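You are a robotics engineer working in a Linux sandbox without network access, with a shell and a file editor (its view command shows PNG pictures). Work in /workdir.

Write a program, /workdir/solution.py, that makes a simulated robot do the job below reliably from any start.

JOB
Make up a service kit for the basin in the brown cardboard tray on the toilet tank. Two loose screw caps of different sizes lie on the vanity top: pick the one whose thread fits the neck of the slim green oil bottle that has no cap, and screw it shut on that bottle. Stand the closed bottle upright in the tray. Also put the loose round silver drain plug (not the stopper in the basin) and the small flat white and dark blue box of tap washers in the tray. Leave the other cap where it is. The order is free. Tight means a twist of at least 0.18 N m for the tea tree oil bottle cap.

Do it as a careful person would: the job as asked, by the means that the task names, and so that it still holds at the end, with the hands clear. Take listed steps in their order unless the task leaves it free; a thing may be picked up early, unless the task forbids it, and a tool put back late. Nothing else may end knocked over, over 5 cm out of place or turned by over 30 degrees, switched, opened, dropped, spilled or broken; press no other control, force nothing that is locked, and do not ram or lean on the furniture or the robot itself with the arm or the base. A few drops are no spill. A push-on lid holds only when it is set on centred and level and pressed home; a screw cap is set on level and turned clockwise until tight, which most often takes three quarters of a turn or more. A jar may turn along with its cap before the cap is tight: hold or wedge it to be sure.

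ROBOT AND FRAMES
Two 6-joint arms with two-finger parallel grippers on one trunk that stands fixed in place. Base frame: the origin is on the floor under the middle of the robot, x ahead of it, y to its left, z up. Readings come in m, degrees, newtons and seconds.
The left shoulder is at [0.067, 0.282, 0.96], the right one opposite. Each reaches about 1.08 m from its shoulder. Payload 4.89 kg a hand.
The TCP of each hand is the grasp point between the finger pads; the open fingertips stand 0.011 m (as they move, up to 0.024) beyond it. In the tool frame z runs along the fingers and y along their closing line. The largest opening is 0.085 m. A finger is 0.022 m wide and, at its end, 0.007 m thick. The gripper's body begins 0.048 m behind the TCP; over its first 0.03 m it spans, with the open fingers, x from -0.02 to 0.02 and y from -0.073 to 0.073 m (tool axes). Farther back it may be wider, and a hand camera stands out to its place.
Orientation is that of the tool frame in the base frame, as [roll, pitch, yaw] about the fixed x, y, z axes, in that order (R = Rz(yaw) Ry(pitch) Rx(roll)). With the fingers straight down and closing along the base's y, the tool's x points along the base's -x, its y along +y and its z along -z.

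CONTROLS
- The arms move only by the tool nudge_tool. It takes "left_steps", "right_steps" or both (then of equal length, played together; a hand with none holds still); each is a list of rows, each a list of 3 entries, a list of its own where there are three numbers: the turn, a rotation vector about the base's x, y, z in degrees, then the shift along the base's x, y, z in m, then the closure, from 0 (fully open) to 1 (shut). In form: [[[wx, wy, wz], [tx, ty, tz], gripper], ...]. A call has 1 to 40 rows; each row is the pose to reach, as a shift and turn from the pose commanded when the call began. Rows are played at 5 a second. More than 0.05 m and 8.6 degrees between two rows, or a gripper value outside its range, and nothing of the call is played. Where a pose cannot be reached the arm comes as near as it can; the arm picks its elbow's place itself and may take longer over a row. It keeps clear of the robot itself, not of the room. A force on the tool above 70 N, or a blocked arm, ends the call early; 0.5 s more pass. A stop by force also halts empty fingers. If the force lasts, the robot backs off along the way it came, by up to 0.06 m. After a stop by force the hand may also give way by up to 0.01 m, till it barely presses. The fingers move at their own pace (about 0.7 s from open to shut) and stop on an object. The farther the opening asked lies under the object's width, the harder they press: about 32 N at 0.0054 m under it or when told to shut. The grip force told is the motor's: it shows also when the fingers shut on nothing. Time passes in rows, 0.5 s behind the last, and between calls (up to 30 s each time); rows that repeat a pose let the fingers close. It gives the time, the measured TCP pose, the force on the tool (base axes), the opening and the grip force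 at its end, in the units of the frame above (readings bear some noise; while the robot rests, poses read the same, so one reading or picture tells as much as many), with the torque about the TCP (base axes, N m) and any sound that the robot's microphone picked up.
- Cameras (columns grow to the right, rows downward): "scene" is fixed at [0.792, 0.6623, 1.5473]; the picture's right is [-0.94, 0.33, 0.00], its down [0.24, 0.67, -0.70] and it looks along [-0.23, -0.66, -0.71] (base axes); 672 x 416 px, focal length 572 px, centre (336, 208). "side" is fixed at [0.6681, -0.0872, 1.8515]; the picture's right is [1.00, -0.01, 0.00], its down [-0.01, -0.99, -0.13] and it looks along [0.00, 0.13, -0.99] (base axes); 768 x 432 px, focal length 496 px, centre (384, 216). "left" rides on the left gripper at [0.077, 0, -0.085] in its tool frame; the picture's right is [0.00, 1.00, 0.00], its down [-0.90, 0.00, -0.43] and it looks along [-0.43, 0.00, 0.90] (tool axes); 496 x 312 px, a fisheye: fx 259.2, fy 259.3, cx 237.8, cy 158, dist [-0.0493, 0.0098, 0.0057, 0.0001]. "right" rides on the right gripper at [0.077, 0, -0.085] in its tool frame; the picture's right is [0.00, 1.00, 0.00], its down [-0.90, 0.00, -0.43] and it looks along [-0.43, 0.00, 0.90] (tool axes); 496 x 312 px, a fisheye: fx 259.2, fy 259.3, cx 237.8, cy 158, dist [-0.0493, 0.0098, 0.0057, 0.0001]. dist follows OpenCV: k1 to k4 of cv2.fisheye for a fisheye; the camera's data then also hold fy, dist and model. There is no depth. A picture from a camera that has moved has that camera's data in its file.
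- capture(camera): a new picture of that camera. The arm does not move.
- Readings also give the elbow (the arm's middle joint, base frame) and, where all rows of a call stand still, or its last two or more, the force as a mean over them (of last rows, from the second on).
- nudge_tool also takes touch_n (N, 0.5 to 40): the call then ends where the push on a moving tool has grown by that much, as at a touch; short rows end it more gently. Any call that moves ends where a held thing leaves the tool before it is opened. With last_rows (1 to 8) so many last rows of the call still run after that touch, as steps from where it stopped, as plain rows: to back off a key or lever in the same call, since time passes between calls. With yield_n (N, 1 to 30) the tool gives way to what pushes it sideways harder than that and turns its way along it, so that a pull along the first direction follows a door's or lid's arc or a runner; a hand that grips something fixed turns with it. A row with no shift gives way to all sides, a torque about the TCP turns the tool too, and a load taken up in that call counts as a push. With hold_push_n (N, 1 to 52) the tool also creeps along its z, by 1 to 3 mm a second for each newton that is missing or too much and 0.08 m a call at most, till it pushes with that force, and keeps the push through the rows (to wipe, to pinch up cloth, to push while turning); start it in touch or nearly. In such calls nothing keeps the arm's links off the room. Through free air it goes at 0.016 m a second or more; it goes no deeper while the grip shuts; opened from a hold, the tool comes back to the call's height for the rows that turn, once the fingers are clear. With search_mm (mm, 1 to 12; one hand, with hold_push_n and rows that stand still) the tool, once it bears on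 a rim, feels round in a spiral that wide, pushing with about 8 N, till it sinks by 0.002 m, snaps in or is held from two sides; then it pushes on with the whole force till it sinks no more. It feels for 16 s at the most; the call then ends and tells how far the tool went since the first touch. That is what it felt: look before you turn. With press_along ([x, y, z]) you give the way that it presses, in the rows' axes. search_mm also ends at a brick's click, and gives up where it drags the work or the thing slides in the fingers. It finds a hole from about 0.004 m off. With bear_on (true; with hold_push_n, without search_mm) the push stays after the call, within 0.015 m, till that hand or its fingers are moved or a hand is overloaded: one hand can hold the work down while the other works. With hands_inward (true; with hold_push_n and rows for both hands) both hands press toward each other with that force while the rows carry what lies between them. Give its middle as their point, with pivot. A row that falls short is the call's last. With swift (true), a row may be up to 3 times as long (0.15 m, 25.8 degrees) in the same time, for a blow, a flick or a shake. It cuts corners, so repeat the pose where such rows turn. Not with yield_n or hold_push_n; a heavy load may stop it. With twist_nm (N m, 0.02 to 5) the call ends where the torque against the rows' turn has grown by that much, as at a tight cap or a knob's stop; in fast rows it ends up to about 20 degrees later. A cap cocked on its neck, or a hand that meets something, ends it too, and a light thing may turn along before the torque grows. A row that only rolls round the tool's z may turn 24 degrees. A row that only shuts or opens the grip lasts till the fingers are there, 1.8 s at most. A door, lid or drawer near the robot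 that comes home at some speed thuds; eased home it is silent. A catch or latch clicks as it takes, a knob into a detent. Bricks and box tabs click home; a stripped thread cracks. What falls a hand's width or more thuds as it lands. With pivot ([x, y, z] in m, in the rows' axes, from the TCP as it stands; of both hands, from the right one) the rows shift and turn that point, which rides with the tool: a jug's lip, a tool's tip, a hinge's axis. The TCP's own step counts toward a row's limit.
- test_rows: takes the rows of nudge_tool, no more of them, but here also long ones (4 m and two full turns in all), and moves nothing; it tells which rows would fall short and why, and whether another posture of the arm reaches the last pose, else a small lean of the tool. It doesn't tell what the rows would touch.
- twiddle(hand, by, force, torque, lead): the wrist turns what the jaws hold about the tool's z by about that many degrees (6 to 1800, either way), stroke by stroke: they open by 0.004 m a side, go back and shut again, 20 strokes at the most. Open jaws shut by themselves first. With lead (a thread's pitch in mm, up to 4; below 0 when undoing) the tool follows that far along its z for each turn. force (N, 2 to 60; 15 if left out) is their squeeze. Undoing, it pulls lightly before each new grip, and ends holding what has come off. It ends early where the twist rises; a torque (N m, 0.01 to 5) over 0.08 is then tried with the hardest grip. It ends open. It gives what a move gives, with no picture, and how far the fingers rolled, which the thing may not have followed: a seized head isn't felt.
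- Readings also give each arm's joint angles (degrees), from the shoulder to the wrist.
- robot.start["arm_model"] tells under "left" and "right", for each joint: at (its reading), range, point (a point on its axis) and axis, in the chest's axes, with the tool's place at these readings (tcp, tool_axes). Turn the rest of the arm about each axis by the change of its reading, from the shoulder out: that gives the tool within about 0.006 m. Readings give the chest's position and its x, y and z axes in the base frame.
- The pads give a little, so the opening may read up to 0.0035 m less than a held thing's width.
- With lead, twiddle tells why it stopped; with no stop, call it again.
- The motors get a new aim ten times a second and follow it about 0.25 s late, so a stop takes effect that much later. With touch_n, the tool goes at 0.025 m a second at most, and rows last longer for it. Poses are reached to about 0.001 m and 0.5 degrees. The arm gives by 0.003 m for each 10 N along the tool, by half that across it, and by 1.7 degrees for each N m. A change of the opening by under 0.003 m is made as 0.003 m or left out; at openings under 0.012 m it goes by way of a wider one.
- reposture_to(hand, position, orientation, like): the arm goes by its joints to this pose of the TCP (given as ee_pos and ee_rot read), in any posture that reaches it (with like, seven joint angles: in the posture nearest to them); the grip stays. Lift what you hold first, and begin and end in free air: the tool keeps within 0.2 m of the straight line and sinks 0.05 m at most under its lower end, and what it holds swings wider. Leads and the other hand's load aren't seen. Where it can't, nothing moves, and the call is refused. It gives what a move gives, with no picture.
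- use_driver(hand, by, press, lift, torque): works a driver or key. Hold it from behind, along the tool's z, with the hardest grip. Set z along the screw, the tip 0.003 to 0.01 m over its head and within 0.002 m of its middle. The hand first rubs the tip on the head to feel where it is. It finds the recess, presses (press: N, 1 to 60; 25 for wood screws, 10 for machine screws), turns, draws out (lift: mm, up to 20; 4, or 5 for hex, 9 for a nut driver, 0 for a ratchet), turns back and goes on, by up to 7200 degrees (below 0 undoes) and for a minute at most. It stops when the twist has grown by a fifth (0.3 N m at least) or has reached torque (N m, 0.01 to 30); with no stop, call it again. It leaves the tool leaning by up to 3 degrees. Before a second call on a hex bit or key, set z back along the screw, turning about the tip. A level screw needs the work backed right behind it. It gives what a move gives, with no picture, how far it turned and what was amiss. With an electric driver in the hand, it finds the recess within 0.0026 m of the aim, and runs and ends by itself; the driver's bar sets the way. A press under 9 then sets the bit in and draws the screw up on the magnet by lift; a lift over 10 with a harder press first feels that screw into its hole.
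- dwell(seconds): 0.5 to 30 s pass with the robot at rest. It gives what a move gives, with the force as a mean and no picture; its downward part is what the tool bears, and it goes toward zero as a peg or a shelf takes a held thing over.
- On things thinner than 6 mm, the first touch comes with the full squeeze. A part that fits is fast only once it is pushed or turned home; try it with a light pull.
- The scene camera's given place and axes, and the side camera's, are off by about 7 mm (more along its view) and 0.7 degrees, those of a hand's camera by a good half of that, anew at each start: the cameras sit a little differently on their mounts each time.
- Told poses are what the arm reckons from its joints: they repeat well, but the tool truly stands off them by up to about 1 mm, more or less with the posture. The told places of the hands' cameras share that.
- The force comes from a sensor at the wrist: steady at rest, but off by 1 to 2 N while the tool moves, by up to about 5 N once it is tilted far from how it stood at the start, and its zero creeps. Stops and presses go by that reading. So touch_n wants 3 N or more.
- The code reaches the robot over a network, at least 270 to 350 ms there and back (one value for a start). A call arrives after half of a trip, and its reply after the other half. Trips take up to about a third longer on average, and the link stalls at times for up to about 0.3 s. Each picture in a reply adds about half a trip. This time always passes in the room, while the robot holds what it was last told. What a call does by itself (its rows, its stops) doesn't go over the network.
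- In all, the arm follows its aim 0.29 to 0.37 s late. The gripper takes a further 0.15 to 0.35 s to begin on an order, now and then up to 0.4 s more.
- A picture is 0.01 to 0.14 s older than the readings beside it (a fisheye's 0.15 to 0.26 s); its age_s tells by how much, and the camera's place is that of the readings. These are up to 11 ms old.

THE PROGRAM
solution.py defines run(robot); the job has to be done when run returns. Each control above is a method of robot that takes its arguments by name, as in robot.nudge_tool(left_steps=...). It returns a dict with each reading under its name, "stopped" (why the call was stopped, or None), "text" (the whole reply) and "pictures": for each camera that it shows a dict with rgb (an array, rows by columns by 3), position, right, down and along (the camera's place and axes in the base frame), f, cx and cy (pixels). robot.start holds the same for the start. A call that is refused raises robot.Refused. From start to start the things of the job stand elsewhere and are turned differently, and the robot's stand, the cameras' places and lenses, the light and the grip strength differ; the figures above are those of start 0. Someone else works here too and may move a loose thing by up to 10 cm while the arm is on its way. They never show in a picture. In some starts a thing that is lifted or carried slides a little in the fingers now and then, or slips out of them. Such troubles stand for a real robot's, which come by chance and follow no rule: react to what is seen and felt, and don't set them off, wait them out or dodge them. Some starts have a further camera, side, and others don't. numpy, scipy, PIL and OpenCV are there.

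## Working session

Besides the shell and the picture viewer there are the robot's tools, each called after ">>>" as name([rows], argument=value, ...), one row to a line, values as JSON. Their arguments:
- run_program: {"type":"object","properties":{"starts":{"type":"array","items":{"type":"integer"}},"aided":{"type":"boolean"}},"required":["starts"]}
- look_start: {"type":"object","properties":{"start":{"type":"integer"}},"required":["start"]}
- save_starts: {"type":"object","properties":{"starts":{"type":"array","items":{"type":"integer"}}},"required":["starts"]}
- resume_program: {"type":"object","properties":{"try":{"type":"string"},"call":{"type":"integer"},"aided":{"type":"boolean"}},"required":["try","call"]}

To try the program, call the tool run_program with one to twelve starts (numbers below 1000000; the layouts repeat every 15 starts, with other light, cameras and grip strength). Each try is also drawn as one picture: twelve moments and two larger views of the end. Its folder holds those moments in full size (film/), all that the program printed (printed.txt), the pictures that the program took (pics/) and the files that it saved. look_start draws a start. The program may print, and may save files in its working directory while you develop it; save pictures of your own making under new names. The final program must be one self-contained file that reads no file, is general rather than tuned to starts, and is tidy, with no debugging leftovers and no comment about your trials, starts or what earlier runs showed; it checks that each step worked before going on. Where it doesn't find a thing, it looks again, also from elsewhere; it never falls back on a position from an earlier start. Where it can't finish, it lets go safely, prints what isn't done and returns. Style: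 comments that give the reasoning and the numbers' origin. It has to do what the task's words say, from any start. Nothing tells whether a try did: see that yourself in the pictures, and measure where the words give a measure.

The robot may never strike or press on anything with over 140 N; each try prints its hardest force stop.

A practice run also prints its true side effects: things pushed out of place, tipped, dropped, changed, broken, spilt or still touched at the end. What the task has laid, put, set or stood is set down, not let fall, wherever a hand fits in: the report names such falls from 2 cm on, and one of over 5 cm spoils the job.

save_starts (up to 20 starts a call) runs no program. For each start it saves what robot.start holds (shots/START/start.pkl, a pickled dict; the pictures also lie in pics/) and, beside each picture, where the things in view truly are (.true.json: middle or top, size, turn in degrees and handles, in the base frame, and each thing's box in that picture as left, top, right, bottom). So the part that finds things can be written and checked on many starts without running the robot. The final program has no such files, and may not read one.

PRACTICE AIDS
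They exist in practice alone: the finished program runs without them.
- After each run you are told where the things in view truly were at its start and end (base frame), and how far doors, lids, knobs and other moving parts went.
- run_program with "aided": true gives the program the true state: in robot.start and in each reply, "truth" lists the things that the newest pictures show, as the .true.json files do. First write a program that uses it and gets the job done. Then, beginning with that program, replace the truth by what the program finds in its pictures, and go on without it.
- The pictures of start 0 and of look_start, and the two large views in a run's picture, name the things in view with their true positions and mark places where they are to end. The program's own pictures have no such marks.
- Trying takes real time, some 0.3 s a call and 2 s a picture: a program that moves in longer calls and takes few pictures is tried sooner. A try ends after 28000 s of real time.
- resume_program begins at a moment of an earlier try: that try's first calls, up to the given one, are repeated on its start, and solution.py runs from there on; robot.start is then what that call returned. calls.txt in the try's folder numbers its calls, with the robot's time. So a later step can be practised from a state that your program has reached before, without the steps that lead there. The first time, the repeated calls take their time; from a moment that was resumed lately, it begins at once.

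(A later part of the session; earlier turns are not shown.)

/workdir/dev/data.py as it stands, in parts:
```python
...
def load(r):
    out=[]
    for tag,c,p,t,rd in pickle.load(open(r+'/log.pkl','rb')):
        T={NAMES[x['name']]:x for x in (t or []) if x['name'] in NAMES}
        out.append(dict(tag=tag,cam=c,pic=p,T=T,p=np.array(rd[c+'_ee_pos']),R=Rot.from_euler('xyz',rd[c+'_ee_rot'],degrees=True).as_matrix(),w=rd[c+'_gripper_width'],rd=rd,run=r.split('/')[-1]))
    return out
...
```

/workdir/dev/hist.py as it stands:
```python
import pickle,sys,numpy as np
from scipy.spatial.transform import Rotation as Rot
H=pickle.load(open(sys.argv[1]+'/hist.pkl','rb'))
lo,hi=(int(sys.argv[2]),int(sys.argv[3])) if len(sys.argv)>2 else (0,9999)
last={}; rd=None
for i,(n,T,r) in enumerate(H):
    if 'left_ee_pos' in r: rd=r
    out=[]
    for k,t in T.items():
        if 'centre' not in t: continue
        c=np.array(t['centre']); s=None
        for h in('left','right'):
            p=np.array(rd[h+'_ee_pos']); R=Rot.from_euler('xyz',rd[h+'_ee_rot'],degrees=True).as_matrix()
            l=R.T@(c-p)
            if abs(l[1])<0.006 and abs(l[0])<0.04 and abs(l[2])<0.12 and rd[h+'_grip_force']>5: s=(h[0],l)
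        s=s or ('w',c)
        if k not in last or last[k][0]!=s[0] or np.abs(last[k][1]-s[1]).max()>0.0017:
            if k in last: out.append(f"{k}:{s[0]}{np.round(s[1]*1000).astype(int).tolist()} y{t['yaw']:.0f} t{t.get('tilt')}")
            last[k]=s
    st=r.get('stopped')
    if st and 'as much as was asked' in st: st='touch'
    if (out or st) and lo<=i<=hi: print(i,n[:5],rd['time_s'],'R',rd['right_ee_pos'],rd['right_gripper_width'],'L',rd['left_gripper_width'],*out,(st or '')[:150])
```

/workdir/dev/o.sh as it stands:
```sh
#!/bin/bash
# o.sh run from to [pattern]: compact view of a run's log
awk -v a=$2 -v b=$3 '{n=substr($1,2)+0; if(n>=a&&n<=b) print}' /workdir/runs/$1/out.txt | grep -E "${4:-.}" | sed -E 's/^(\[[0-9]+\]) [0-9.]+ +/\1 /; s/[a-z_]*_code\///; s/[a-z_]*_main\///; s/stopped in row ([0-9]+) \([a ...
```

```bash
cd /workdir; W=200 dev/o.sh 020_start4 15 24 | grep -v "spot .*None\|pic#"; echo; W=200 dev/o.sh 020_start4 74 175 | grep -v "spot .*None\|pic#\|set_jaws\|spot wide\|spot box\|spot plug"; python dev/hist.py runs/020_start4 15 175 | cut -c1-130
```

```text
[15] r find/get_to n19  p[0.5234,0.1106,1.02] r[-179.9,0.1,-170.2] w0.0851 F[0.0,0.0,0.0] Tz-0.01 j28.1 
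[16] spot lying bottle: lying bottle [0.5087,0.1311,0.78] 180 q[0.86,1.0] err[0.7,1.1]
[16] spot box: box [0.7682,0.1294,0.78] -1 q[0.98,1.0] err[3.2,-0.6]
[16] refine basket d[-9.0,0.1] yaw-0.5 q[0.78,1.0]
[16] spot plug: plug [0.6367,0.1072,0.78] 0 q[0.81,1.0] err[0.7,0.2]
[16] spot wide cap: wide cap [0.46,0.1912,0.78] 0 q[1.0,1.0] err[0.0,1.2]
[16] spot cap: cap [0.4805,0.1011,0.78] 0 q[1.0,1.0] err[0.5,1.1]
[17] r take/set_jaws n1  p[0.5238,0.1102,1.0203] r[180.0,0.1,-170.2] w0.0396 F[0.0,-0.2,0.2] Tz-0.02 j28.1 
[19] r take/approach/get_to n8  p[0.6366,0.1074,0.8616] r[-179.8,-0.3,-147.4] w0.0396 F[0.1,0.0,0.4] Tz0.0 j0.0 
[20] PRINT Setback: the plug is not where it was.
[22] r let_go/rest/get_to n21  p[0.5206,-0.2004,1.05] r[179.7,0.3,-179.8] w0.0396 F[0.0,0.2,-0.1] Tz0.0 j10.0 
[24] r find/get_to n13  p[0.5229,0.1106,1.0205] r[-179.7,-0.1,-169.9] w0.0851 F[-0.1,-0.2,0.0] Tz0.01 j27.9 

[75] r nd_bottle/take/approach/get_to n21  p[0.5098,0.1319,0.8517] r[-179.9,10.4,179.2] w0.046 F[0.8,-0.1,0.7] Tz-0.01 j42.7 
[76] spot lying bottle: lying bottle [0.5097,0.13,0.78] 180 q[0.84,1.0] err[1.7,-0.0]
[78] r nd_bottle/take/approach/get_to n3  p[0.4956,0.1304,0.8492] r[179.9,24.8,179.8] w0.046 F[0.9,-0.4,1.6] Tz0.03 j44.2 
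[79] spot lying bottle: lying bottle [0.5098,0.1301,0.78] 180 q[0.7,1.0] err[1.8,0.1]
[80] r hold_bottle/stand_bottle/take n1  p[0.5005,0.1301,0.841] r[179.9,24.6,179.7] w0.046 F[0.8,-0.4,1.7] Tz0.04 j43.9 
[81] r _bottle/stand_bottle/take/feel n8 ['touch_n'] p[0.5148,0.1303,0.8086] r[179.9,24.6,179.7] w0.046 F[0.5,-0.2,1.8] Tz0.03 j42.9 
[82] refine lying bottle d[-2.1,-0.1] yaw179.9 q[0.48,1.0] err[-0.3,0.0]
[84] r hold_bottle/stand_bottle/lift n4  p[0.5145,0.1305,0.8376] r[179.9,24.6,179.7] w0.0 F[0.8,-0.5,1.0] Tz0.03 j42.9 STOP4 the held thing left the tool
[84] PRINT Setback: the bottle slipped out.
[86] r let_go/rest/get_to n22  p[0.5194,-0.2,1.0501] r[179.9,-0.1,-179.8] w0.0 F[-0.1,-0.1,0.2] Tz-0.01 j10.1 
[88] r hold_bottle/find/get_to n13  p[0.5237,0.1093,1.0197] r[-180.0,0.2,-170.1] w0.0851 F[0.0,-0.5,0.2] Tz-0.01 j27.9 
[89] spot lying bottle: lying bottle [0.5106,0.1319,0.78] 179 q[0.85,1.0] err[1.6,0.9]
[89] spot cap: cap [0.4807,0.1013,0.78] 0 q[1.0,1.0] err[0.7,1.3]
[92] r nd_bottle/take/approach/get_to n7  p[0.4965,0.1324,0.8495] r[-179.9,24.8,179.2] w0.0464 F[0.8,-0.1,1.6] Tz0.02 j44.9 
[93] spot lying bottle: lying bottle [0.5117,0.1308,0.78] 179 q[0.68,1.0] err[2.7,-0.2]
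[94] r hold_bottle/stand_bottle/take n1  p[0.5025,0.1312,0.8411] r[180.0,25.2,179.2] w0.0464 F[1.0,-0.3,1.7] Tz0.04 j44.4 
[95] r _bottle/stand_bottle/take/feel n8 ['touch_n'] p[0.5165,0.1304,0.8077] r[180.0,25.2,179.3] w0.0464 F[0.5,-0.3,1.8] Tz0.01 j43.4 
[96] refine lying bottle d[-1.5,0.2] yaw179.1 q[0.46,1.0] err[1.3,-0.0]
[98] r hold_bottle/stand_bottle/lift n4  p[0.5165,0.1305,0.8381] r[180.0,25.2,179.3] w0.0268 F[0.9,-0.2,0.3] Tz0.01 j43.4 
[100] r old_bottle/stand_bottle/get_to n24  p[0.636,0.1905,0.8664] r[-177.9,-2.3,-38.3] w0.0268 F[-0.4,-0.2,-0.7] Tz0.02 j-103.8 
[101] r old_bottle/stand_bottle/get_to n3  p[0.6352,0.1905,0.8463] r[180.0,0.0,-20.5] w0.0268 F[0.3,0.2,-0.8] Tz-0.03 j-122.0 
[102] r hold_bottle/stand_bottle n11  p[0.5705,0.2139,0.86] r[179.6,-64.8,-20.0] w0.0268 F[2.5,-1.5,1.0] Tz0.09 j-118.4 
[103] held bottle q0.51 mid[14.1,0.0,9.8] was[10.9,0.0,11.1] swing-2.5 true mid[11.9,-0.4,11.3] tilt2
[104] r d_bottle/stand_bottle/set_down n1  p[0.5705,0.2153,0.8594] r[179.4,-67.9,-19.7] w0.0268 F[2.7,-1.8,1.1] Tz0.14 j-120.6 
[105] r tle/stand_bottle/set_down/feel n10 ['touch_n'] p[0.5708,0.2152,0.8457] r[179.5,-67.9,-19.8] w0.0268 F[2.8,-1.6,2.8] Tz0.09 j-120.6 STOP5 touch
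[107] r /stand_bottle/set_down/release n4  p[0.5505,0.2217,0.8543] r[179.4,-67.9,-19.7] w0.046 F[2.8,-1.4,1.8] Tz0.06 j-117.4 
[107] PRINT Setback: the right hand fell short.
[109] r let_go/rest/get_to n24  p[0.5319,-0.0311,1.0503] r[-163.4,8.5,-135.5] w0.046 F[0.9,-0.2,1.2] Tz0.0 j-12.2 
[110] r let_go/rest/get_to n9  p[0.5206,-0.2001,1.0491] r[-180.0,0.0,-179.7] w0.046 F[0.3,0.2,-0.1] Tz-0.01 j9.9 
[113] l ld_bottle/take/approach/get_to n23  p[0.5981,0.2625,0.8618] r[-179.0,-79.8,-106.1] w0.0464 F[-2.7,-0.7,1.9] Tz0.41 j14.0 
[114] spot lying bottle: bottle [0.5866,0.2103,0.78] 0 q[0.74,1.0] err[0.6,1.3]
[115] l hold_bottle/take n1  p[0.5983,0.2556,0.8598] r[178.4,-80.0,-103.6] w0.0464 F[-2.0,0.0,1.4] Tz0.36 j14.6 
[116] l hold_bottle/take/feel n8 ['touch_n'] p[0.5902,0.2204,0.8544] r[178.6,-80.0,-103.8] w0.0464 F[-2.4,-0.4,1.9] Tz0.4 j16.2 
[117] refine bottle d[0.8,1.7] yaw-19.9 q[0.56,1.0] err[1.4,3.1]
[121] r take/approach/get_to n15  p[0.4802,0.101,0.8534] r[179.9,-0.2,-140.7] w0.04 F[-0.1,0.1,-0.1] Tz-0.01 j0.2 
[122] spot cap: cap [0.4806,0.1003,0.78] 0 q[1.0,1.0] err[0.6,0.3]
[123] r take n1  p[0.4814,0.0999,0.8438] r[179.8,-0.1,-140.2] w0.04 F[-0.1,-0.1,-0.1] Tz0.0 j-0.4 
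[124] r take/feel n8 ['touch_n'] p[0.4803,0.0999,0.8083] r[179.8,-0.1,-140.2] w0.04 F[0.5,-0.1,-0.1] Tz-0.02 j-0.4 
[125] refine cap d[0.2,0.2] yaw-0.3 q[1.0,1.0] err[0.8,0.5]
[127] r lift n4  p[0.4805,0.1002,0.838] r[179.8,-0.1,-140.2] w0.0196 F[0.1,-0.2,-0.2] Tz-0.03 j-0.4 
[129] r seat_cap/travel/get_to n22  p[0.5939,0.1664,0.9733] r[-179.8,-0.2,10.6] w0.0167 F[0.1,-0.3,0.0] Tz-0.01 j-152.7 
[130] held cap q0.24 mid[-0.0,0.0,12.2] was[0.0,0.0,18.0] swing-0.0 true mid[-0.9,0.1,-26.7] tilt1
[130] PRINT Setback: the cap has slid in the fingers.
[131] test right hand would fall short: row 10,11,12,13,14,15,16 (row 10: joint 6 at its end (1 is at the shoulder); short by 0.007 m and 146.0 degrees; another post
[132] test right hand would fall short: row 10,11,12,13,14,15,16 (row 10: joint 6 at its end (1 is at the shoulder); short by 0.016 m and 153.0 degrees; another post
[134] r /put_aside/put/approach/get_to n20  p[0.6841,0.1085,0.8379] r[-180.0,0.4,-124.2] w0.0167 F[0.3,0.1,-0.2] Tz-0.03 j-25.0 
[136] r go/put_aside/put/set_down/feel n12 ['touch_n'] p[0.684,0.1089,0.8031] r[-180.0,0.4,-124.1] w0.0167 F[0.4,0.0,0.9] Tz0.0 j-25.1 STOP9 touch
[138] r put_aside/put/set_down/release n4  p[0.6839,0.1089,0.8479] r[-180.0,0.4,-124.1] w0.04 F[-0.1,0.1,-0.2] Tz-0.03 j-25.1 
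[139] PRINT While letting go: the cap is not where it was put.
[141] r let_go/rest/get_to n23  p[0.5199,-0.1996,1.0496] r[-179.8,0.0,-179.8] w0.04 F[0.3,0.3,0.1] Tz-0.02 j10.2 
[143] l let_go/release n4  p[0.6016,0.2636,0.8624] r[178.9,-80.0,-103.8] w0.046 F[-2.6,-1.1,2.1] Tz0.4 j14.3 
[145] l let_go/rest/get_to n23  p[0.4993,0.4703,1.0498] r[-179.9,-0.1,-179.8] w0.046 F[0.0,-0.3,0.5] Tz0.01 j-24.0 
[147] l ld_bottle/take/approach/get_to n23  p[0.6006,0.2628,0.8616] r[-178.1,-80.0,-106.9] w0.046 F[-2.3,-0.8,2.0] Tz0.37 j13.8 
[148] spot lying bottle: bottle [0.5864,0.2097,0.78] 1 q[0.75,1.0] err[0.4,0.7]
[149] l hold_bottle/take n1  p[0.5983,0.2554,0.8603] r[178.2,-79.7,-103.2] w0.046 F[-2.1,-0.6,2.2] Tz0.34 j15.1 
[150] l hold_bottle/take/feel n8 ['touch_n'] p[0.5891,0.219,0.8536] r[178.3,-79.7,-103.3] w0.046 F[-2.3,-0.4,2.1] Tz0.38 j16.9 
[151] refine bottle d[1.0,2.2] yaw-1.6 q[0.55,1.0] err[1.5,2.9]
[154] r take/approach/get_to n17  p[0.683,0.1092,0.8528] r[179.7,0.0,-149.6] w0.04 F[0.2,0.1,0.4] Tz-0.02 j0.4 
[155] spot cap: lying cap [0.6134,0.0718,0.78] 39 q[0.98,1.0] err[-0.6,-0.2]
[155] PRINT Setback: there is no room for the right hand.
[157] r let_go/rest/get_to n22  p[0.5204,-0.2005,1.0502] r[179.9,0.2,-179.8] w0.04 F[-0.1,0.4,0.0] Tz-0.01 j10.0 
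[159] l let_go/release n4  p[0.6011,0.2618,0.8618] r[178.5,-79.7,-103.4] w0.046 F[-3.0,-0.6,2.1] Tz0.46 j14.8 
[161] l let_go/rest/get_to n23  p[0.4999,0.4711,1.0504] r[179.8,-0.3,179.8] w0.046 F[-0.2,-0.3,0.1] Tz0.0 j-24.3 
[163] r ready_cap/take/approach/get_to n14  p[0.5827,0.0475,0.8455] r[-179.8,34.7,-141.1] w0.04 F[0.7,0.3,0.9] Tz0.03 j-8.3 
[164] spot cap: lying cap [0.6151,0.0723,0.78] 38 q[1.0,1.0] err[1.1,0.3]
[165] r ready_cap/take n1  p[0.59,0.0514,0.8374] r[179.6,35.0,-142.0] w0.04 F[0.8,0.1,0.7] Tz0.05 j-7.6 
[166] r ready_cap/take/feel n8 ['touch_n'] p[0.605,0.0642,0.808] r[179.6,35.0,-142.0] w0.0396 F[1.0,0.2,1.2] Tz0.04 j-7.2 
[167] refine lying cap d[-0.5,-0.3] yaw38.0 q[0.75,1.0] err[0.6,-0.1]
[169] r ready_cap/lift n4  p[0.6052,0.0644,0.8378] r[179.6,35.0,-142.0] w0.0209 F[1.0,0.6,0.5] Tz0.0 j-7.2 
[171] r /put_aside/put/approach/get_to n6  p[0.4734,0.1012,0.8385] r[-179.8,35.0,-141.7] w0.0209 F[0.9,0.3,0.6] Tz0.02 j1.8 
[173] r ap/put_aside/put/set_down/feel n13 ['touch_n'] p[0.4737,0.1026,0.8079] r[-179.8,35.0,-141.6] w0.0209 F[1.2,0.5,1.3] Tz0.01 j1.8 STOP9 touch
[175] r put_aside/put/set_down/release n4  p[0.4534,0.0861,0.8448] r[-179.8,35.0,-141.6] w0.04 F[1.0,0.2,0.5] Tz0.02 j1.9 
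19 nudge 34.7 R [0.6366, 0.1074, 0.8616] 0.0396 L 0.0851 plug:w[658, 165, 793] y-165 t0 
33 nudge 57.6 R [0.6583, 0.167, 0.8168] 0.0209 L 0.0851 plug:r[0, 0, 23] y-165 t0 
36 nudge 65.6 R [0.8776, -0.3374, 0.8391] 0.0209 L 0.0851 plug:r[1, 0, 26] y163 t1 
39 nudge 69.9 R [0.8775, -0.3375, 0.7628] 0.0209 L 0.0851 touch
40 nudge 71.4 R [0.8776, -0.3375, 0.7628] 0.0405 L 0.0851 plug:w[877, -338, 737] y160 t0 
49 nudge 88.2 R [0.7573, 0.1298, 0.8519] 0.0 L 0.0851 box:r[18, 0, 58] y-90 t0 
50 nudge 90.4 R [0.7576, 0.1305, 0.8317] 0.0 L 0.0851 box:r[10, 0, 39] y-90 t0 touch
51 nudge 93.5 R [0.7234, 0.1111, 0.8317] 0.0 L 0.0851 box:r[4, 3, 42] y-90 t0 
52 nudge 95.3 R [0.7225, 0.1105, 0.8741] 0.0 L 0.0851 box:r[21, 4, 81] y-90 t0 
54 nudge 98.2 R [0.6442, 0.1096, 0.9802] 0.0847 L 0.0851 box:w[738, 114, 792] y-90 t0 
63 nudge 112.5 R [0.7346, 0.1147, 0.8071] 0.0664 L 0.0851 box:r[-1, 0, 14] y-90 t0 
66 nudge 119.8 R [0.8754, -0.1722, 0.7803] 0.0649 L 0.0851 box:r[-1, -1, 17] y-90 t4 
68 nudge 122.7 R [0.8756, -0.1714, 0.7563] 0.0649 L 0.0851 touch
69 nudge 124.2 R [0.8755, -0.1716, 0.7554] 0.0651 L 0.0851 touch
70 nudge 125.5 R [0.8755, -0.1716, 0.7557] 0.0772 L 0.0851 box:w[878, -172, 736] y-90 t0 
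83 nudge 144.4 R [0.5148, 0.1303, 0.8086] 0.0279 L 0.0851 bot:r[12, 0, 10] y-90 t90 
84 nudge 146.0 R [0.5145, 0.1305, 0.8376] 0.0 L 0.0851 bot:r[23, 0, 37] y-91 t90 stopped in row 4 (right hand): the held thing lef
86 nudge 151.7 R [0.5194, -0.2, 1.0501] 0.0 L 0.0851 bot:w[509, 131, 794] y-91 t90 
97 nudge 168.1 R [0.5165, 0.1303, 0.8078] 0.0268 L 0.0851 bot:r[13, 0, 9] y-91 t90 
100 nudge 176.3 R [0.636, 0.1905, 0.8664] 0.0268 L 0.0851 bot:r[13, 0, 12] y58 t65 
105 nudge 184.6 R [0.5708, 0.2152, 0.8457] 0.0268 L 0.0851 touch
106 nudge 186.2 R [0.5708, 0.2152, 0.8457] 0.046 L 0.0851 bot:w[586, 209, 853] y85 t0 
118 nudge 212.7 R [0.5207, -0.1998, 1.0491] 0.046 L 0.0273 bot:l[1, 0, 12] y86 t0 
126 nudge 225.0 R [0.4803, 0.0999, 0.8083] 0.0196 L 0.0273 cap:r[0, 0, 18] y-90 t0 
129 nudge 232.5 R [0.5939, 0.1664, 0.9733] 0.0167 L 0.0273 cap:r[-1, 0, -27] y72 t1 
136 nudge 245.4 R [0.684, 0.1089, 0.8031] 0.0167 L 0.0273 touch
137 nudge 247.1 R [0.684, 0.1089, 0.8032] 0.04 L 0.0273 cap:w[614, 72, 790] y-57 t87 
142 nudge 256.9 R [0.5199, -0.1996, 1.0496] 0.04 L 0.046 bot:w[586, 209, 852] y86 t0 
152 nudge 277.1 R [0.5199, -0.1996, 1.0496] 0.04 L 0.0273 bot:l[1, 0, 11] y86 t0 
158 nudge 289.8 R [0.5204, -0.2004, 1.0502] 0.04 L 0.046 bot:w[586, 209, 852] y86 t0 
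168 nudge 308.0 R [0.6051, 0.0641, 0.8081] 0.0209 L 0.046 cap:r[1, 1, 22] y-57 t87 
173 nudge 315.3 R [0.4737, 0.1026, 0.8079] 0.0209 L 0.046 touch
174 nudge 316.8 R [0.4736, 0.1026, 0.8079] 0.04 L 0.046 cap:w[483, 109, 790] y-57 t87 
```

```bash
cd /workdir && W=230 dev/o.sh 020_start10 62 86 | grep -v "spot .*None\|pic#\|set_jaws\|spot wide\|spot box\|spot plug"; echo ...; dev/o.sh 020_start10 70 281 test | sed -E 's/.*\(row [0-9]+: ([^;]*);.*/\1/' | sort | uniq -c;  W=230 dev/o.sh 020_start10 278 345 | grep -v "spot .*None\|pic#\|set_jaws\|spot wide\|spot box\|spot plug\|spot cap"; python - <<'EOF'
import pickle
for run,ks in (('020_start4',(102,105,107)),('020_start10',(306,337))):
    H=pickle.load(open(f'/workdir/runs/{run}/hist.pkl','rb'))
    for k in ks:
        l=H[k][2]; print(run,k,l['right_joint angles'],l['right_elbow'],'|',l['text'].split('\n')[-1][:300])
EOF
```

```text
[64] r take/approach/get_to n15  p[0.7334,0.1983,0.8514] r[169.1,-0.1,91.2] w0.0768 F[-0.5,0.4,0.6] Tz0.0 j124.1 
[65] refine basket d[0.0,0.0] yaw0.2 q[0.0,1.0]
[66] r take n1  p[0.7353,0.1975,0.8425] r[169.1,0.0,90.8] w0.0768 F[0.0,0.6,0.6] Tz0.0 j124.4 
[67] r take/feel n8 ['touch_n'] p[0.7422,0.198,0.8071] r[169.1,0.0,90.8] w0.0768 F[-0.4,0.3,0.3] Tz0.0 j124.2 
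[68] refine box d[0.0,-0.2] yaw0.6 q[0.78,0.86] err[0.3,0.3]
[70] r lift n4  p[0.7423,0.198,0.8371] r[169.1,-0.1,90.8] w0.0666 F[-0.2,0.2,-0.9] Tz-0.03 j124.2 
[72] r put/approach/get_to n21  p[0.8731,-0.0703,0.78] r[168.9,0.4,90.5] w0.0643 F[-0.7,0.1,-0.4] Tz0.03 j104.7 
[73] spot tray: tray [0.8757,-0.1495,0.723] 1 q[0.79,0.49] err[0.7,0.5]
[74] r put/set_down/feel n12 ['touch_n'] p[0.8732,-0.0705,0.7598] r[168.9,0.4,90.5] w0.0646 F[-0.1,0.1,-0.4] Tz0.01 j104.7 STOP6 touch
[75] r put/set_down/feel n3 ['touch_n'] p[0.8735,-0.0695,0.7555] r[168.9,0.4,90.4] w0.0656 F[-0.1,0.3,-0.3] Tz0.0 j104.7 STOP3 touch
[77] r put/set_down/release n4  p[0.8639,-0.0695,0.8001] r[168.9,0.4,90.4] w0.0774 F[-0.5,0.5,-0.6] Tz-0.03 j104.9 
[78] refine basket d[0.0,0.0] yaw0.2 q[0.0,0.0]
[80] test right hand would fall short: row 11,12,13,14,15 (row 11: joint 6 at its end (1 is at the shoulder); short by 0.013 m and 110.0 degrees; another posture of t
[81] test right hand would fall short: row 11,12,13,14,15 (row 11: joint 6 at its end (1 is at the shoulder); short by 0.014 m and 110.0 degrees; another posture of t
[83] r ready_cap/take/approach/get_to n22  p[0.5376,0.234,0.8444] r[179.9,34.7,180.0] w0.0403 F[-0.5,0.9,0.1] Tz-0.06 j46.5 
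[84] spot cap: cap [0.4799,0.1993,0.78] -1 q[0.79,0.79] err[-0.1,-0.7]
[86] r ready_cap/take/approach/get_to n24  p[0.5033,0.151,0.8466] r[176.3,-33.3,95.0] w0.0403 F[0.1,0.3,-0.4] Tz0.01 j123.5 
...
    120 joint 6 at its end (1 is at the shoulder)
      4 the arm would meet the other arm
     50 the arm would meet the robot's body
[278] test right hand would fall short: row 10,11,12,13 (row 10: joint 6 at its end (1 is at the shoulder); short by 0.002 m and 46.0 degrees; another posture of the ar
[279] test right hand would fall short: row 10,11,12,13 (row 10: joint 6 at its end (1 is at the shoulder); short by 0.002 m and 46.0 degrees; another posture of the ar
[280] test right hand would fall short: row 12 (row 12: the arm would meet the robot's body; short by 0.014 m and 13.0 degrees; another posture of the arm reaches the last
[281] test right hand would fall short: row 12 (row 12: the arm would meet the robot's body; short by 0.014 m and 13.0 degrees; another posture of the arm reaches the last
[281] PRINT Setback: there is no room to stand the bottle up.
[283] r /put_aside/put/approach/get_to n8  p[0.4813,0.2286,0.8378] r[-179.8,9.6,-134.4] w0.0275 F[-0.4,0.5,-1.1] Tz-0.03 j1.5 
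[284] held bottle q0.55 mid[-0.3,0.0,12.0] was[-0.0,0.0,14.1] swing2.0 true mid[1.5,-0.2,13.7] tilt90
[285] r let_go/put_aside/put/set_down n1  p[0.4806,0.228,0.838] r[180.0,12.2,-134.5] w0.0275 F[-0.1,0.4,-1.1] Tz-0.01 j1.6 
[286] r go/put_aside/put/set_down/feel n13 ['touch_n'] p[0.4806,0.2283,0.8089] r[180.0,12.1,-134.5] w0.0275 F[0.1,0.6,0.1] Tz-0.01 j1.6 STOP8 touch
[287] r go/put_aside/put/set_down/feel n2 ['touch_n'] p[0.4807,0.2283,0.8077] r[-179.9,11.8,-134.5] w0.0275 F[-0.3,0.6,-0.2] Tz-0.02 j1.6 STOP2 touch
[289] r put_aside/put/set_down/release n4  p[0.4738,0.2217,0.852] r[-179.8,12.4,-134.5] w0.0467 F[-0.6,0.4,-0.5] Tz-0.04 j1.7 
[290] spot lying bottle: lying bottle [0.4788,0.2351,0.78] -134 q[0.77,1.0] err[0.8,1.1]
[292] r let_go/rest/get_to n24  p[0.5177,-0.1752,1.0504] r[179.4,0.2,-178.5] w0.0464 F[0.3,0.2,-0.2] Tz-0.01 j11.4 
[293] r let_go/rest/get_to n1  p[0.5197,-0.2001,1.0495] r[-179.9,0.0,-179.9] w0.0464 F[-0.1,0.4,-0.5] Tz0.0 j10.3 
[295] r nd_bottle/take/approach/get_to n19  p[0.4632,0.2187,0.8519] r[-179.8,10.0,-134.2] w0.0464 F[-0.5,0.0,-0.4] Tz0.0 j1.8 
[296] spot lying bottle: lying bottle [0.4793,0.2359,0.78] -134 q[0.75,1.0] err[1.3,1.9]
[297] r hold_bottle/stand_bottle/take n1  p[0.4651,0.2213,0.8433] r[-179.9,10.1,-134.2] w0.0464 F[-1.2,0.2,0.2] Tz-0.02 j1.9 
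[298] r _bottle/stand_bottle/take/feel n8 ['touch_n'] p[0.4691,0.2251,0.8076] r[-179.9,10.1,-134.2] w0.0464 F[-0.7,0.3,0.1] Tz-0.02 j1.8 
[299] refine lying bottle d[-1.3,-1.3] yaw-134.0 q[0.64,0.94] err[0.1,0.6]
[301] r hold_bottle/stand_bottle/lift n4  p[0.4692,0.2254,0.8377] r[180.0,10.1,-134.2] w0.0275 F[-0.6,0.3,-1.1] Tz-0.02 j1.8 
[302] test right hand would fall short: row 10 (row 10: the arm would meet the robot's body; short by 0.017 m and 13.0 degrees; no clear posture reaches the last pose from
[303] test right hand would fall short: row 10 (row 10: the arm would meet the robot's body; short by 0.017 m and 13.0 degrees; no clear posture reaches the last pose from
[305] r old_bottle/stand_bottle/get_to n21  p[0.6155,0.2716,0.8533] r[179.8,-14.9,0.6] w0.0275 F[-1.1,0.2,-1.0] Tz0.0 j-136.2 
[306] r hold_bottle/stand_bottle n11  p[0.5287,0.2712,0.8839] r[-179.0,-78.9,-0.3] w0.0272 F[-0.4,0.6,-1.3] Tz-0.05 j-161.3 STOP11 the arm was blocked
[306] PRINT Setback: the right hand was stopped: STOP11 the arm was blocked
[308] r /put_aside/put/approach/get_to n24  p[0.502,0.2317,0.8533] r[-161.3,11.9,-105.2] w0.0272 F[-0.3,0.9,-0.7] Tz-0.05 j-25.0 
[309] r /put_aside/put/approach/get_to n6  p[0.4929,0.2202,0.8374] r[-179.9,9.9,-134.7] w0.0272 F[-0.1,-0.2,-0.8] Tz0.02 j0.7 
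[310] held bottle q0.50 mid[-8.7,0.0,13.7] was[-11.8,0.0,16.1] swing2.5 true mid[-9.5,0.5,15.3] tilt90
[311] r let_go/put_aside/put/set_down n1  p[0.4938,0.2222,0.8379] r[-179.8,12.6,-134.2] w0.0272 F[-0.9,0.2,-1.1] Tz-0.02 j0.2 
[312] r go/put_aside/put/set_down/feel n13 ['touch_n'] p[0.4947,0.2223,0.8073] r[-179.9,12.6,-134.2] w0.0272 F[-0.6,0.4,0.6] Tz-0.02 j0.2 STOP8 touch
[314] r put_aside/put/set_down/release n4  p[0.4872,0.2154,0.8517] r[-179.8,12.6,-134.2] w0.0461 F[-0.9,0.2,-0.4] Tz-0.03 j0.2 
[315] spot lying bottle: lying bottle [0.4959,0.2442,0.78] -134 q[0.72,1.0] err[0.9,2.2]
[317] r let_go/rest/get_to n24  p[0.5185,-0.1755,1.0499] r[179.5,0.4,-178.2] w0.0461 F[0.5,0.3,-0.5] Tz0.0 j11.1 
[318] r let_go/rest/get_to n1  p[0.5201,-0.2001,1.0496] r[179.9,-0.2,-179.9] w0.0461 F[-0.1,0.3,-0.4] Tz0.0 j10.1 
[320] r nd_bottle/take/approach/get_to n19  p[0.4722,0.2196,0.8523] r[-179.9,10.1,-133.9] w0.0461 F[-0.4,-0.3,-0.7] Tz0.02 j1.1 
[321] spot lying bottle: lying bottle [0.4958,0.2433,0.78] -133 q[0.75,1.0] err[0.8,1.3]
[322] r hold_bottle/stand_bottle/take n1  p[0.4735,0.2191,0.8425] r[179.9,10.1,-133.5] w0.0461 F[-0.9,0.4,0.2] Tz0.01 j0.5 
[323] r _bottle/stand_bottle/take/feel n8 ['touch_n'] p[0.4774,0.2243,0.8072] r[-180.0,10.1,-133.5] w0.0461 F[-0.1,0.5,0.1] Tz-0.01 j0.5 
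[324] refine lying bottle d[0.1,0.1] yaw-133.6 q[0.61,0.92] err[0.9,1.4]
[326] r hold_bottle/stand_bottle/lift n4  p[0.4773,0.2245,0.8376] r[-180.0,10.1,-133.5] w0.0272 F[-0.8,0.0,-1.5] Tz-0.02 j0.5 
[327] test right hand would fall short: row 10 (row 10: the arm would meet the robot's body; short by 0.019 m and 12.0 degrees; no clear posture reaches the last pose from
[328] test right hand would fall short: row 10 (row 10: the arm would meet the robot's body; short by 0.019 m and 12.0 degrees; no clear posture reaches the last pose from
[330] r old_bottle/stand_bottle/get_to n21  p[0.626,0.2721,0.8589] r[-180.0,-15.1,0.8] w0.0272 F[-0.7,0.5,-1.0] Tz0.0 j-136.8 
[331] r hold_bottle/stand_bottle n11  p[0.5288,0.27,0.8909] r[-179.2,-80.1,-0.3] w0.0272 F[-0.2,0.5,-1.0] Tz-0.09 j-163.0 
[332] held bottle q0.48 mid[-20.6,0.0,16.5] was[-23.6,0.0,18.2] swing1.3 true mid[-23.2,0.2,17.5] tilt1
[333] r d_bottle/stand_bottle/set_down n1  p[0.5298,0.2706,0.8907] r[179.7,-78.9,0.8] w0.0272 F[-0.2,0.5,-1.1] Tz-0.08 j-161.4 
[334] r tle/stand_bottle/set_down/feel n9 ['touch_n'] p[0.5249,0.2723,0.896] r[-176.3,-79.1,-3.1] w0.0272 F[-0.3,0.7,-1.6] Tz-0.1 j-160.9 STOP6 the arm was blocked (forearm on something outside); the com
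[335] r tle/stand_bottle/set_down/feel n5 ['touch_n'] p[0.5209,0.2738,0.8971] r[-172.9,-79.5,-6.4] w0.0272 F[-0.1,0.4,-1.0] Tz-0.07 j-160.8 STOP5 the arm was blocked (forearm on something outside); the com
[337] r /stand_bottle/set_down/release n4  p[0.4961,0.2728,0.9017] r[-172.8,-79.5,-6.5] w0.0461 F[0.2,1.0,0.1] Tz-0.14 j-159.6 
[337] PRINT Setback: the right hand fell short.
[339] r let_go/rest/get_to n24  p[0.7404,0.0288,1.0497] r[-152.9,12.1,-111.1] w0.0461 F[-0.2,1.0,-0.3] Tz-0.09 j-41.3 
[340] r let_go/rest/get_to n14  p[0.5198,-0.2,1.0502] r[180.0,0.1,-179.8] w0.0461 F[-0.1,0.8,-0.4] Tz-0.01 j10.1 
[343] l ld_bottle/take/approach/get_to n21  p[0.566,0.3204,0.8612] r[-179.5,-80.1,-115.6] w0.0461 F[-0.9,-0.2,-1.5] Tz0.13 j8.5 
[344] spot lying bottle: bottle [0.5361,0.2787,0.78] -0 q[0.74,1.0] err[1.1,2.7]
020_start4 102 [56.8, 60.3, 0.0, 69.3, 155.0, 151.9, -118.4] [0.257, -0.107, 1.17] | chest axes: [[1.0, 0.0, 0.0], [0.0, 1.0, 0.0], [0.0, 0.0, 1.0]]
020_start4 105 [57.2, 63.5, 0.0, 68.0, 159.5, 154.8, -120.6] [0.2599, -0.0969, 1.15] | stopped in row 5 (right hand): the force on the tool changed by as much as was asked; the commanded pose now lies on the row's line, as far along as the tool got
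020_start4 107 [58.7, 61.8, 0.0, 69.3, 156.1, 155.5, -117.4] [0.2479, -0.096, 1.1611] | chest axes: [[1.0, 0.0, 0.0], [0.0, 1.0, 0.0], [0.0, 0.0, 1.0]]
020_start10 306 [60.8, 69.1, 0.0, 65.3, 203.0, 148.3, -161.3] [0.248, -0.0699, 1.1112] | stopped in row 11 (right hand): the arm was blocked; the commanded pose is now the measured one
020_start10 337 [63.2, 66.6, 0.0, 68.3, 203.2, 150.6, -159.6] [0.2301, -0.069, 1.1291] | stops so far: 3
```

```bash
cd /workdir/dev && cat kin.py && cat t_plan.py | head -40
```

```text
import numpy as np,pickle
from scipy.spatial.transform import Rotation as Rot
from base import *
class Arm:
    def __init__(s,start,h):
        m=start['arm_model'][h]; J=[0,1,3,4,5,6]
        s.at=np.array(m['at'])[J]; s.rng=np.array(m['range'])[J]
        s.pt=np.array(m['point'])[J]+start['chest position']; s.ax=np.array(m['axis'])[J]; s.ax/=np.linalg.norm(s.ax,axis=1)[:,None]
        s.tcp=np.array(m['tcp'])+start['chest position']; s.R=np.array(m['tool_axes']).T
    def fk(s,q):
        R=np.eye(3); t=np.zeros(3); P=[];A=[]
        for p,a,d in zip(s.pt,s.ax,np.radians(q-s.at)):
            P.append(R@p+t);A.append(R@a)
            Q=Rot.from_rotvec(a*d).as_matrix(); t=t+R@(p-Q@p); R=R@Q
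        return R@s.tcp+t,R@s.R,np.array(P),np.array(A)
    def ik(s,p,R,q):
        q=q.copy()
        for i in range(60):
            p1,R1,P,A=s.fk(q); e=np.r_[p-p1,0.3*Rot.from_matrix(R@R1.T).as_rotvec()]
            if np.linalg.norm(e)<2e-4: break
            J=np.vstack([np.cross(A,p1-P).T,0.3*A.T])
            d=np.degrees(np.linalg.solve(J.T@J+1e-4*np.eye(6),J.T@e)); d*=min(1,15/np.abs(d).max())
            q=np.clip(q+d,s.rng[:,0],s.rng[:,1])
        return q,np.linalg.norm(e)
    def path(s,q,p,R,n=12):
        p0,R0,_,_=s.fk(q); w=Rot.from_matrix(R@R0.T).as_rotvec(); worst=0
        for k in range(1,n+1):
            q,e=s.ik(p0+(p-p0)*k/n,Rot.from_rotvec(w*k/n).as_matrix()@R0,q); worst=max(worst,e)
        return q,worst
if __name__=='__main__':
    np.set_printoptions(precision=3,suppress=True,linewidth=150)
    st=pickle.load(open('/workdir/shots/0/start.pkl','rb'))
    L=Arm(st,'left'); Rr=Arm(st,'right')
    q0,e=L.path(L.at,np.array([.51,.18,.88]),DOWN); print(q0,e)
    for az in (0,20,40,50,60,70,80):
        q,e=L.path(q0,np.array([.51,.18,.89]),Rz(az)@Ry(90)@DOWN); print(az,q,round(e,4),L.fk(q)[2][2:].round(2).tolist())
    for p in ([.765,.18,.8],[.765,.23,.8],[.765,.28,.8],[.66,.26,.81],[.66,.31,.81]):
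      for tilt in (0,15,25,35):
        for yaw in (-90,):
          q,e=Rr.path(Rr.at,np.array(p),Ry(-12)@Rx(tilt)@Rz(yaw)@DOWN); print(p,tilt,yaw,q.round(0),round(e,4))
    for p in ([.875,-.2,.74],[.875,-.07,.74],[.9,-.07,.74],[.875,-.15,.88],[.875,-.15,.97],[.875,-.15,1.03],[.925,-.15,.97]):
        q,e=Rr.path(Rr.at,np.array(p),DOWN); print(p,q.round(0),round(e,4))
import sys,time,pickle; sys.path.insert(0,'/workdir/dev')
exec(''.join(open('/workdir/src/'+f).read() for f in('a_head.py','b_see.py','c_move.py','d_job.py')))
np.set_printoptions(precision=4,suppress=True,linewidth=170)
class R: start=pickle.load(open('/workdir/shots/0/start.pkl','rb'))
j=Job(R); j.vanity=Thing('vanity',np.array([.405,.1,TOP])); j.basket=Thing('basket',j.vanity.world((BASKET_FOOT,.075,0)),-2); j.tray=Thing('tray',np.array([.875,-.2,TRAY_FLOOR]))
def T(k,x,y,yaw=0): return Thing(k,j.vanity.world((x,y,0)),yaw)
j.things={'bottle':T('lying bottle',.103,.08,180),'cap':T('cap',.075,.05),'wide cap':T('wide cap',.055,.14),'box':T('box',.36,.08),'plug':T('plug',.242,.073)}
if __name__=='__main__':
  for n,h,ps in(('box',j.right,(0,18,-18,28,-28)),('plug',j.right,(0,18,-18)),('bottle',j.left,(10,25,45)),('cap',j.right,[0])):
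    t=j.things[n]; t0=time.time(); ob=j.obstacles(h,n)
    for g,_ in itertools.islice(j.roomy(h,[(g,t) for g in grasps(t,h.facing(t.at),ps)],ob),4):
        p,R_=g.on(t); print(n,p,R_[:,2],lean_and_yaw(R_)[1].round(),round(j.room_for(h,g,t,ob),4),g.foot)
    print(time.time()-t0)
```

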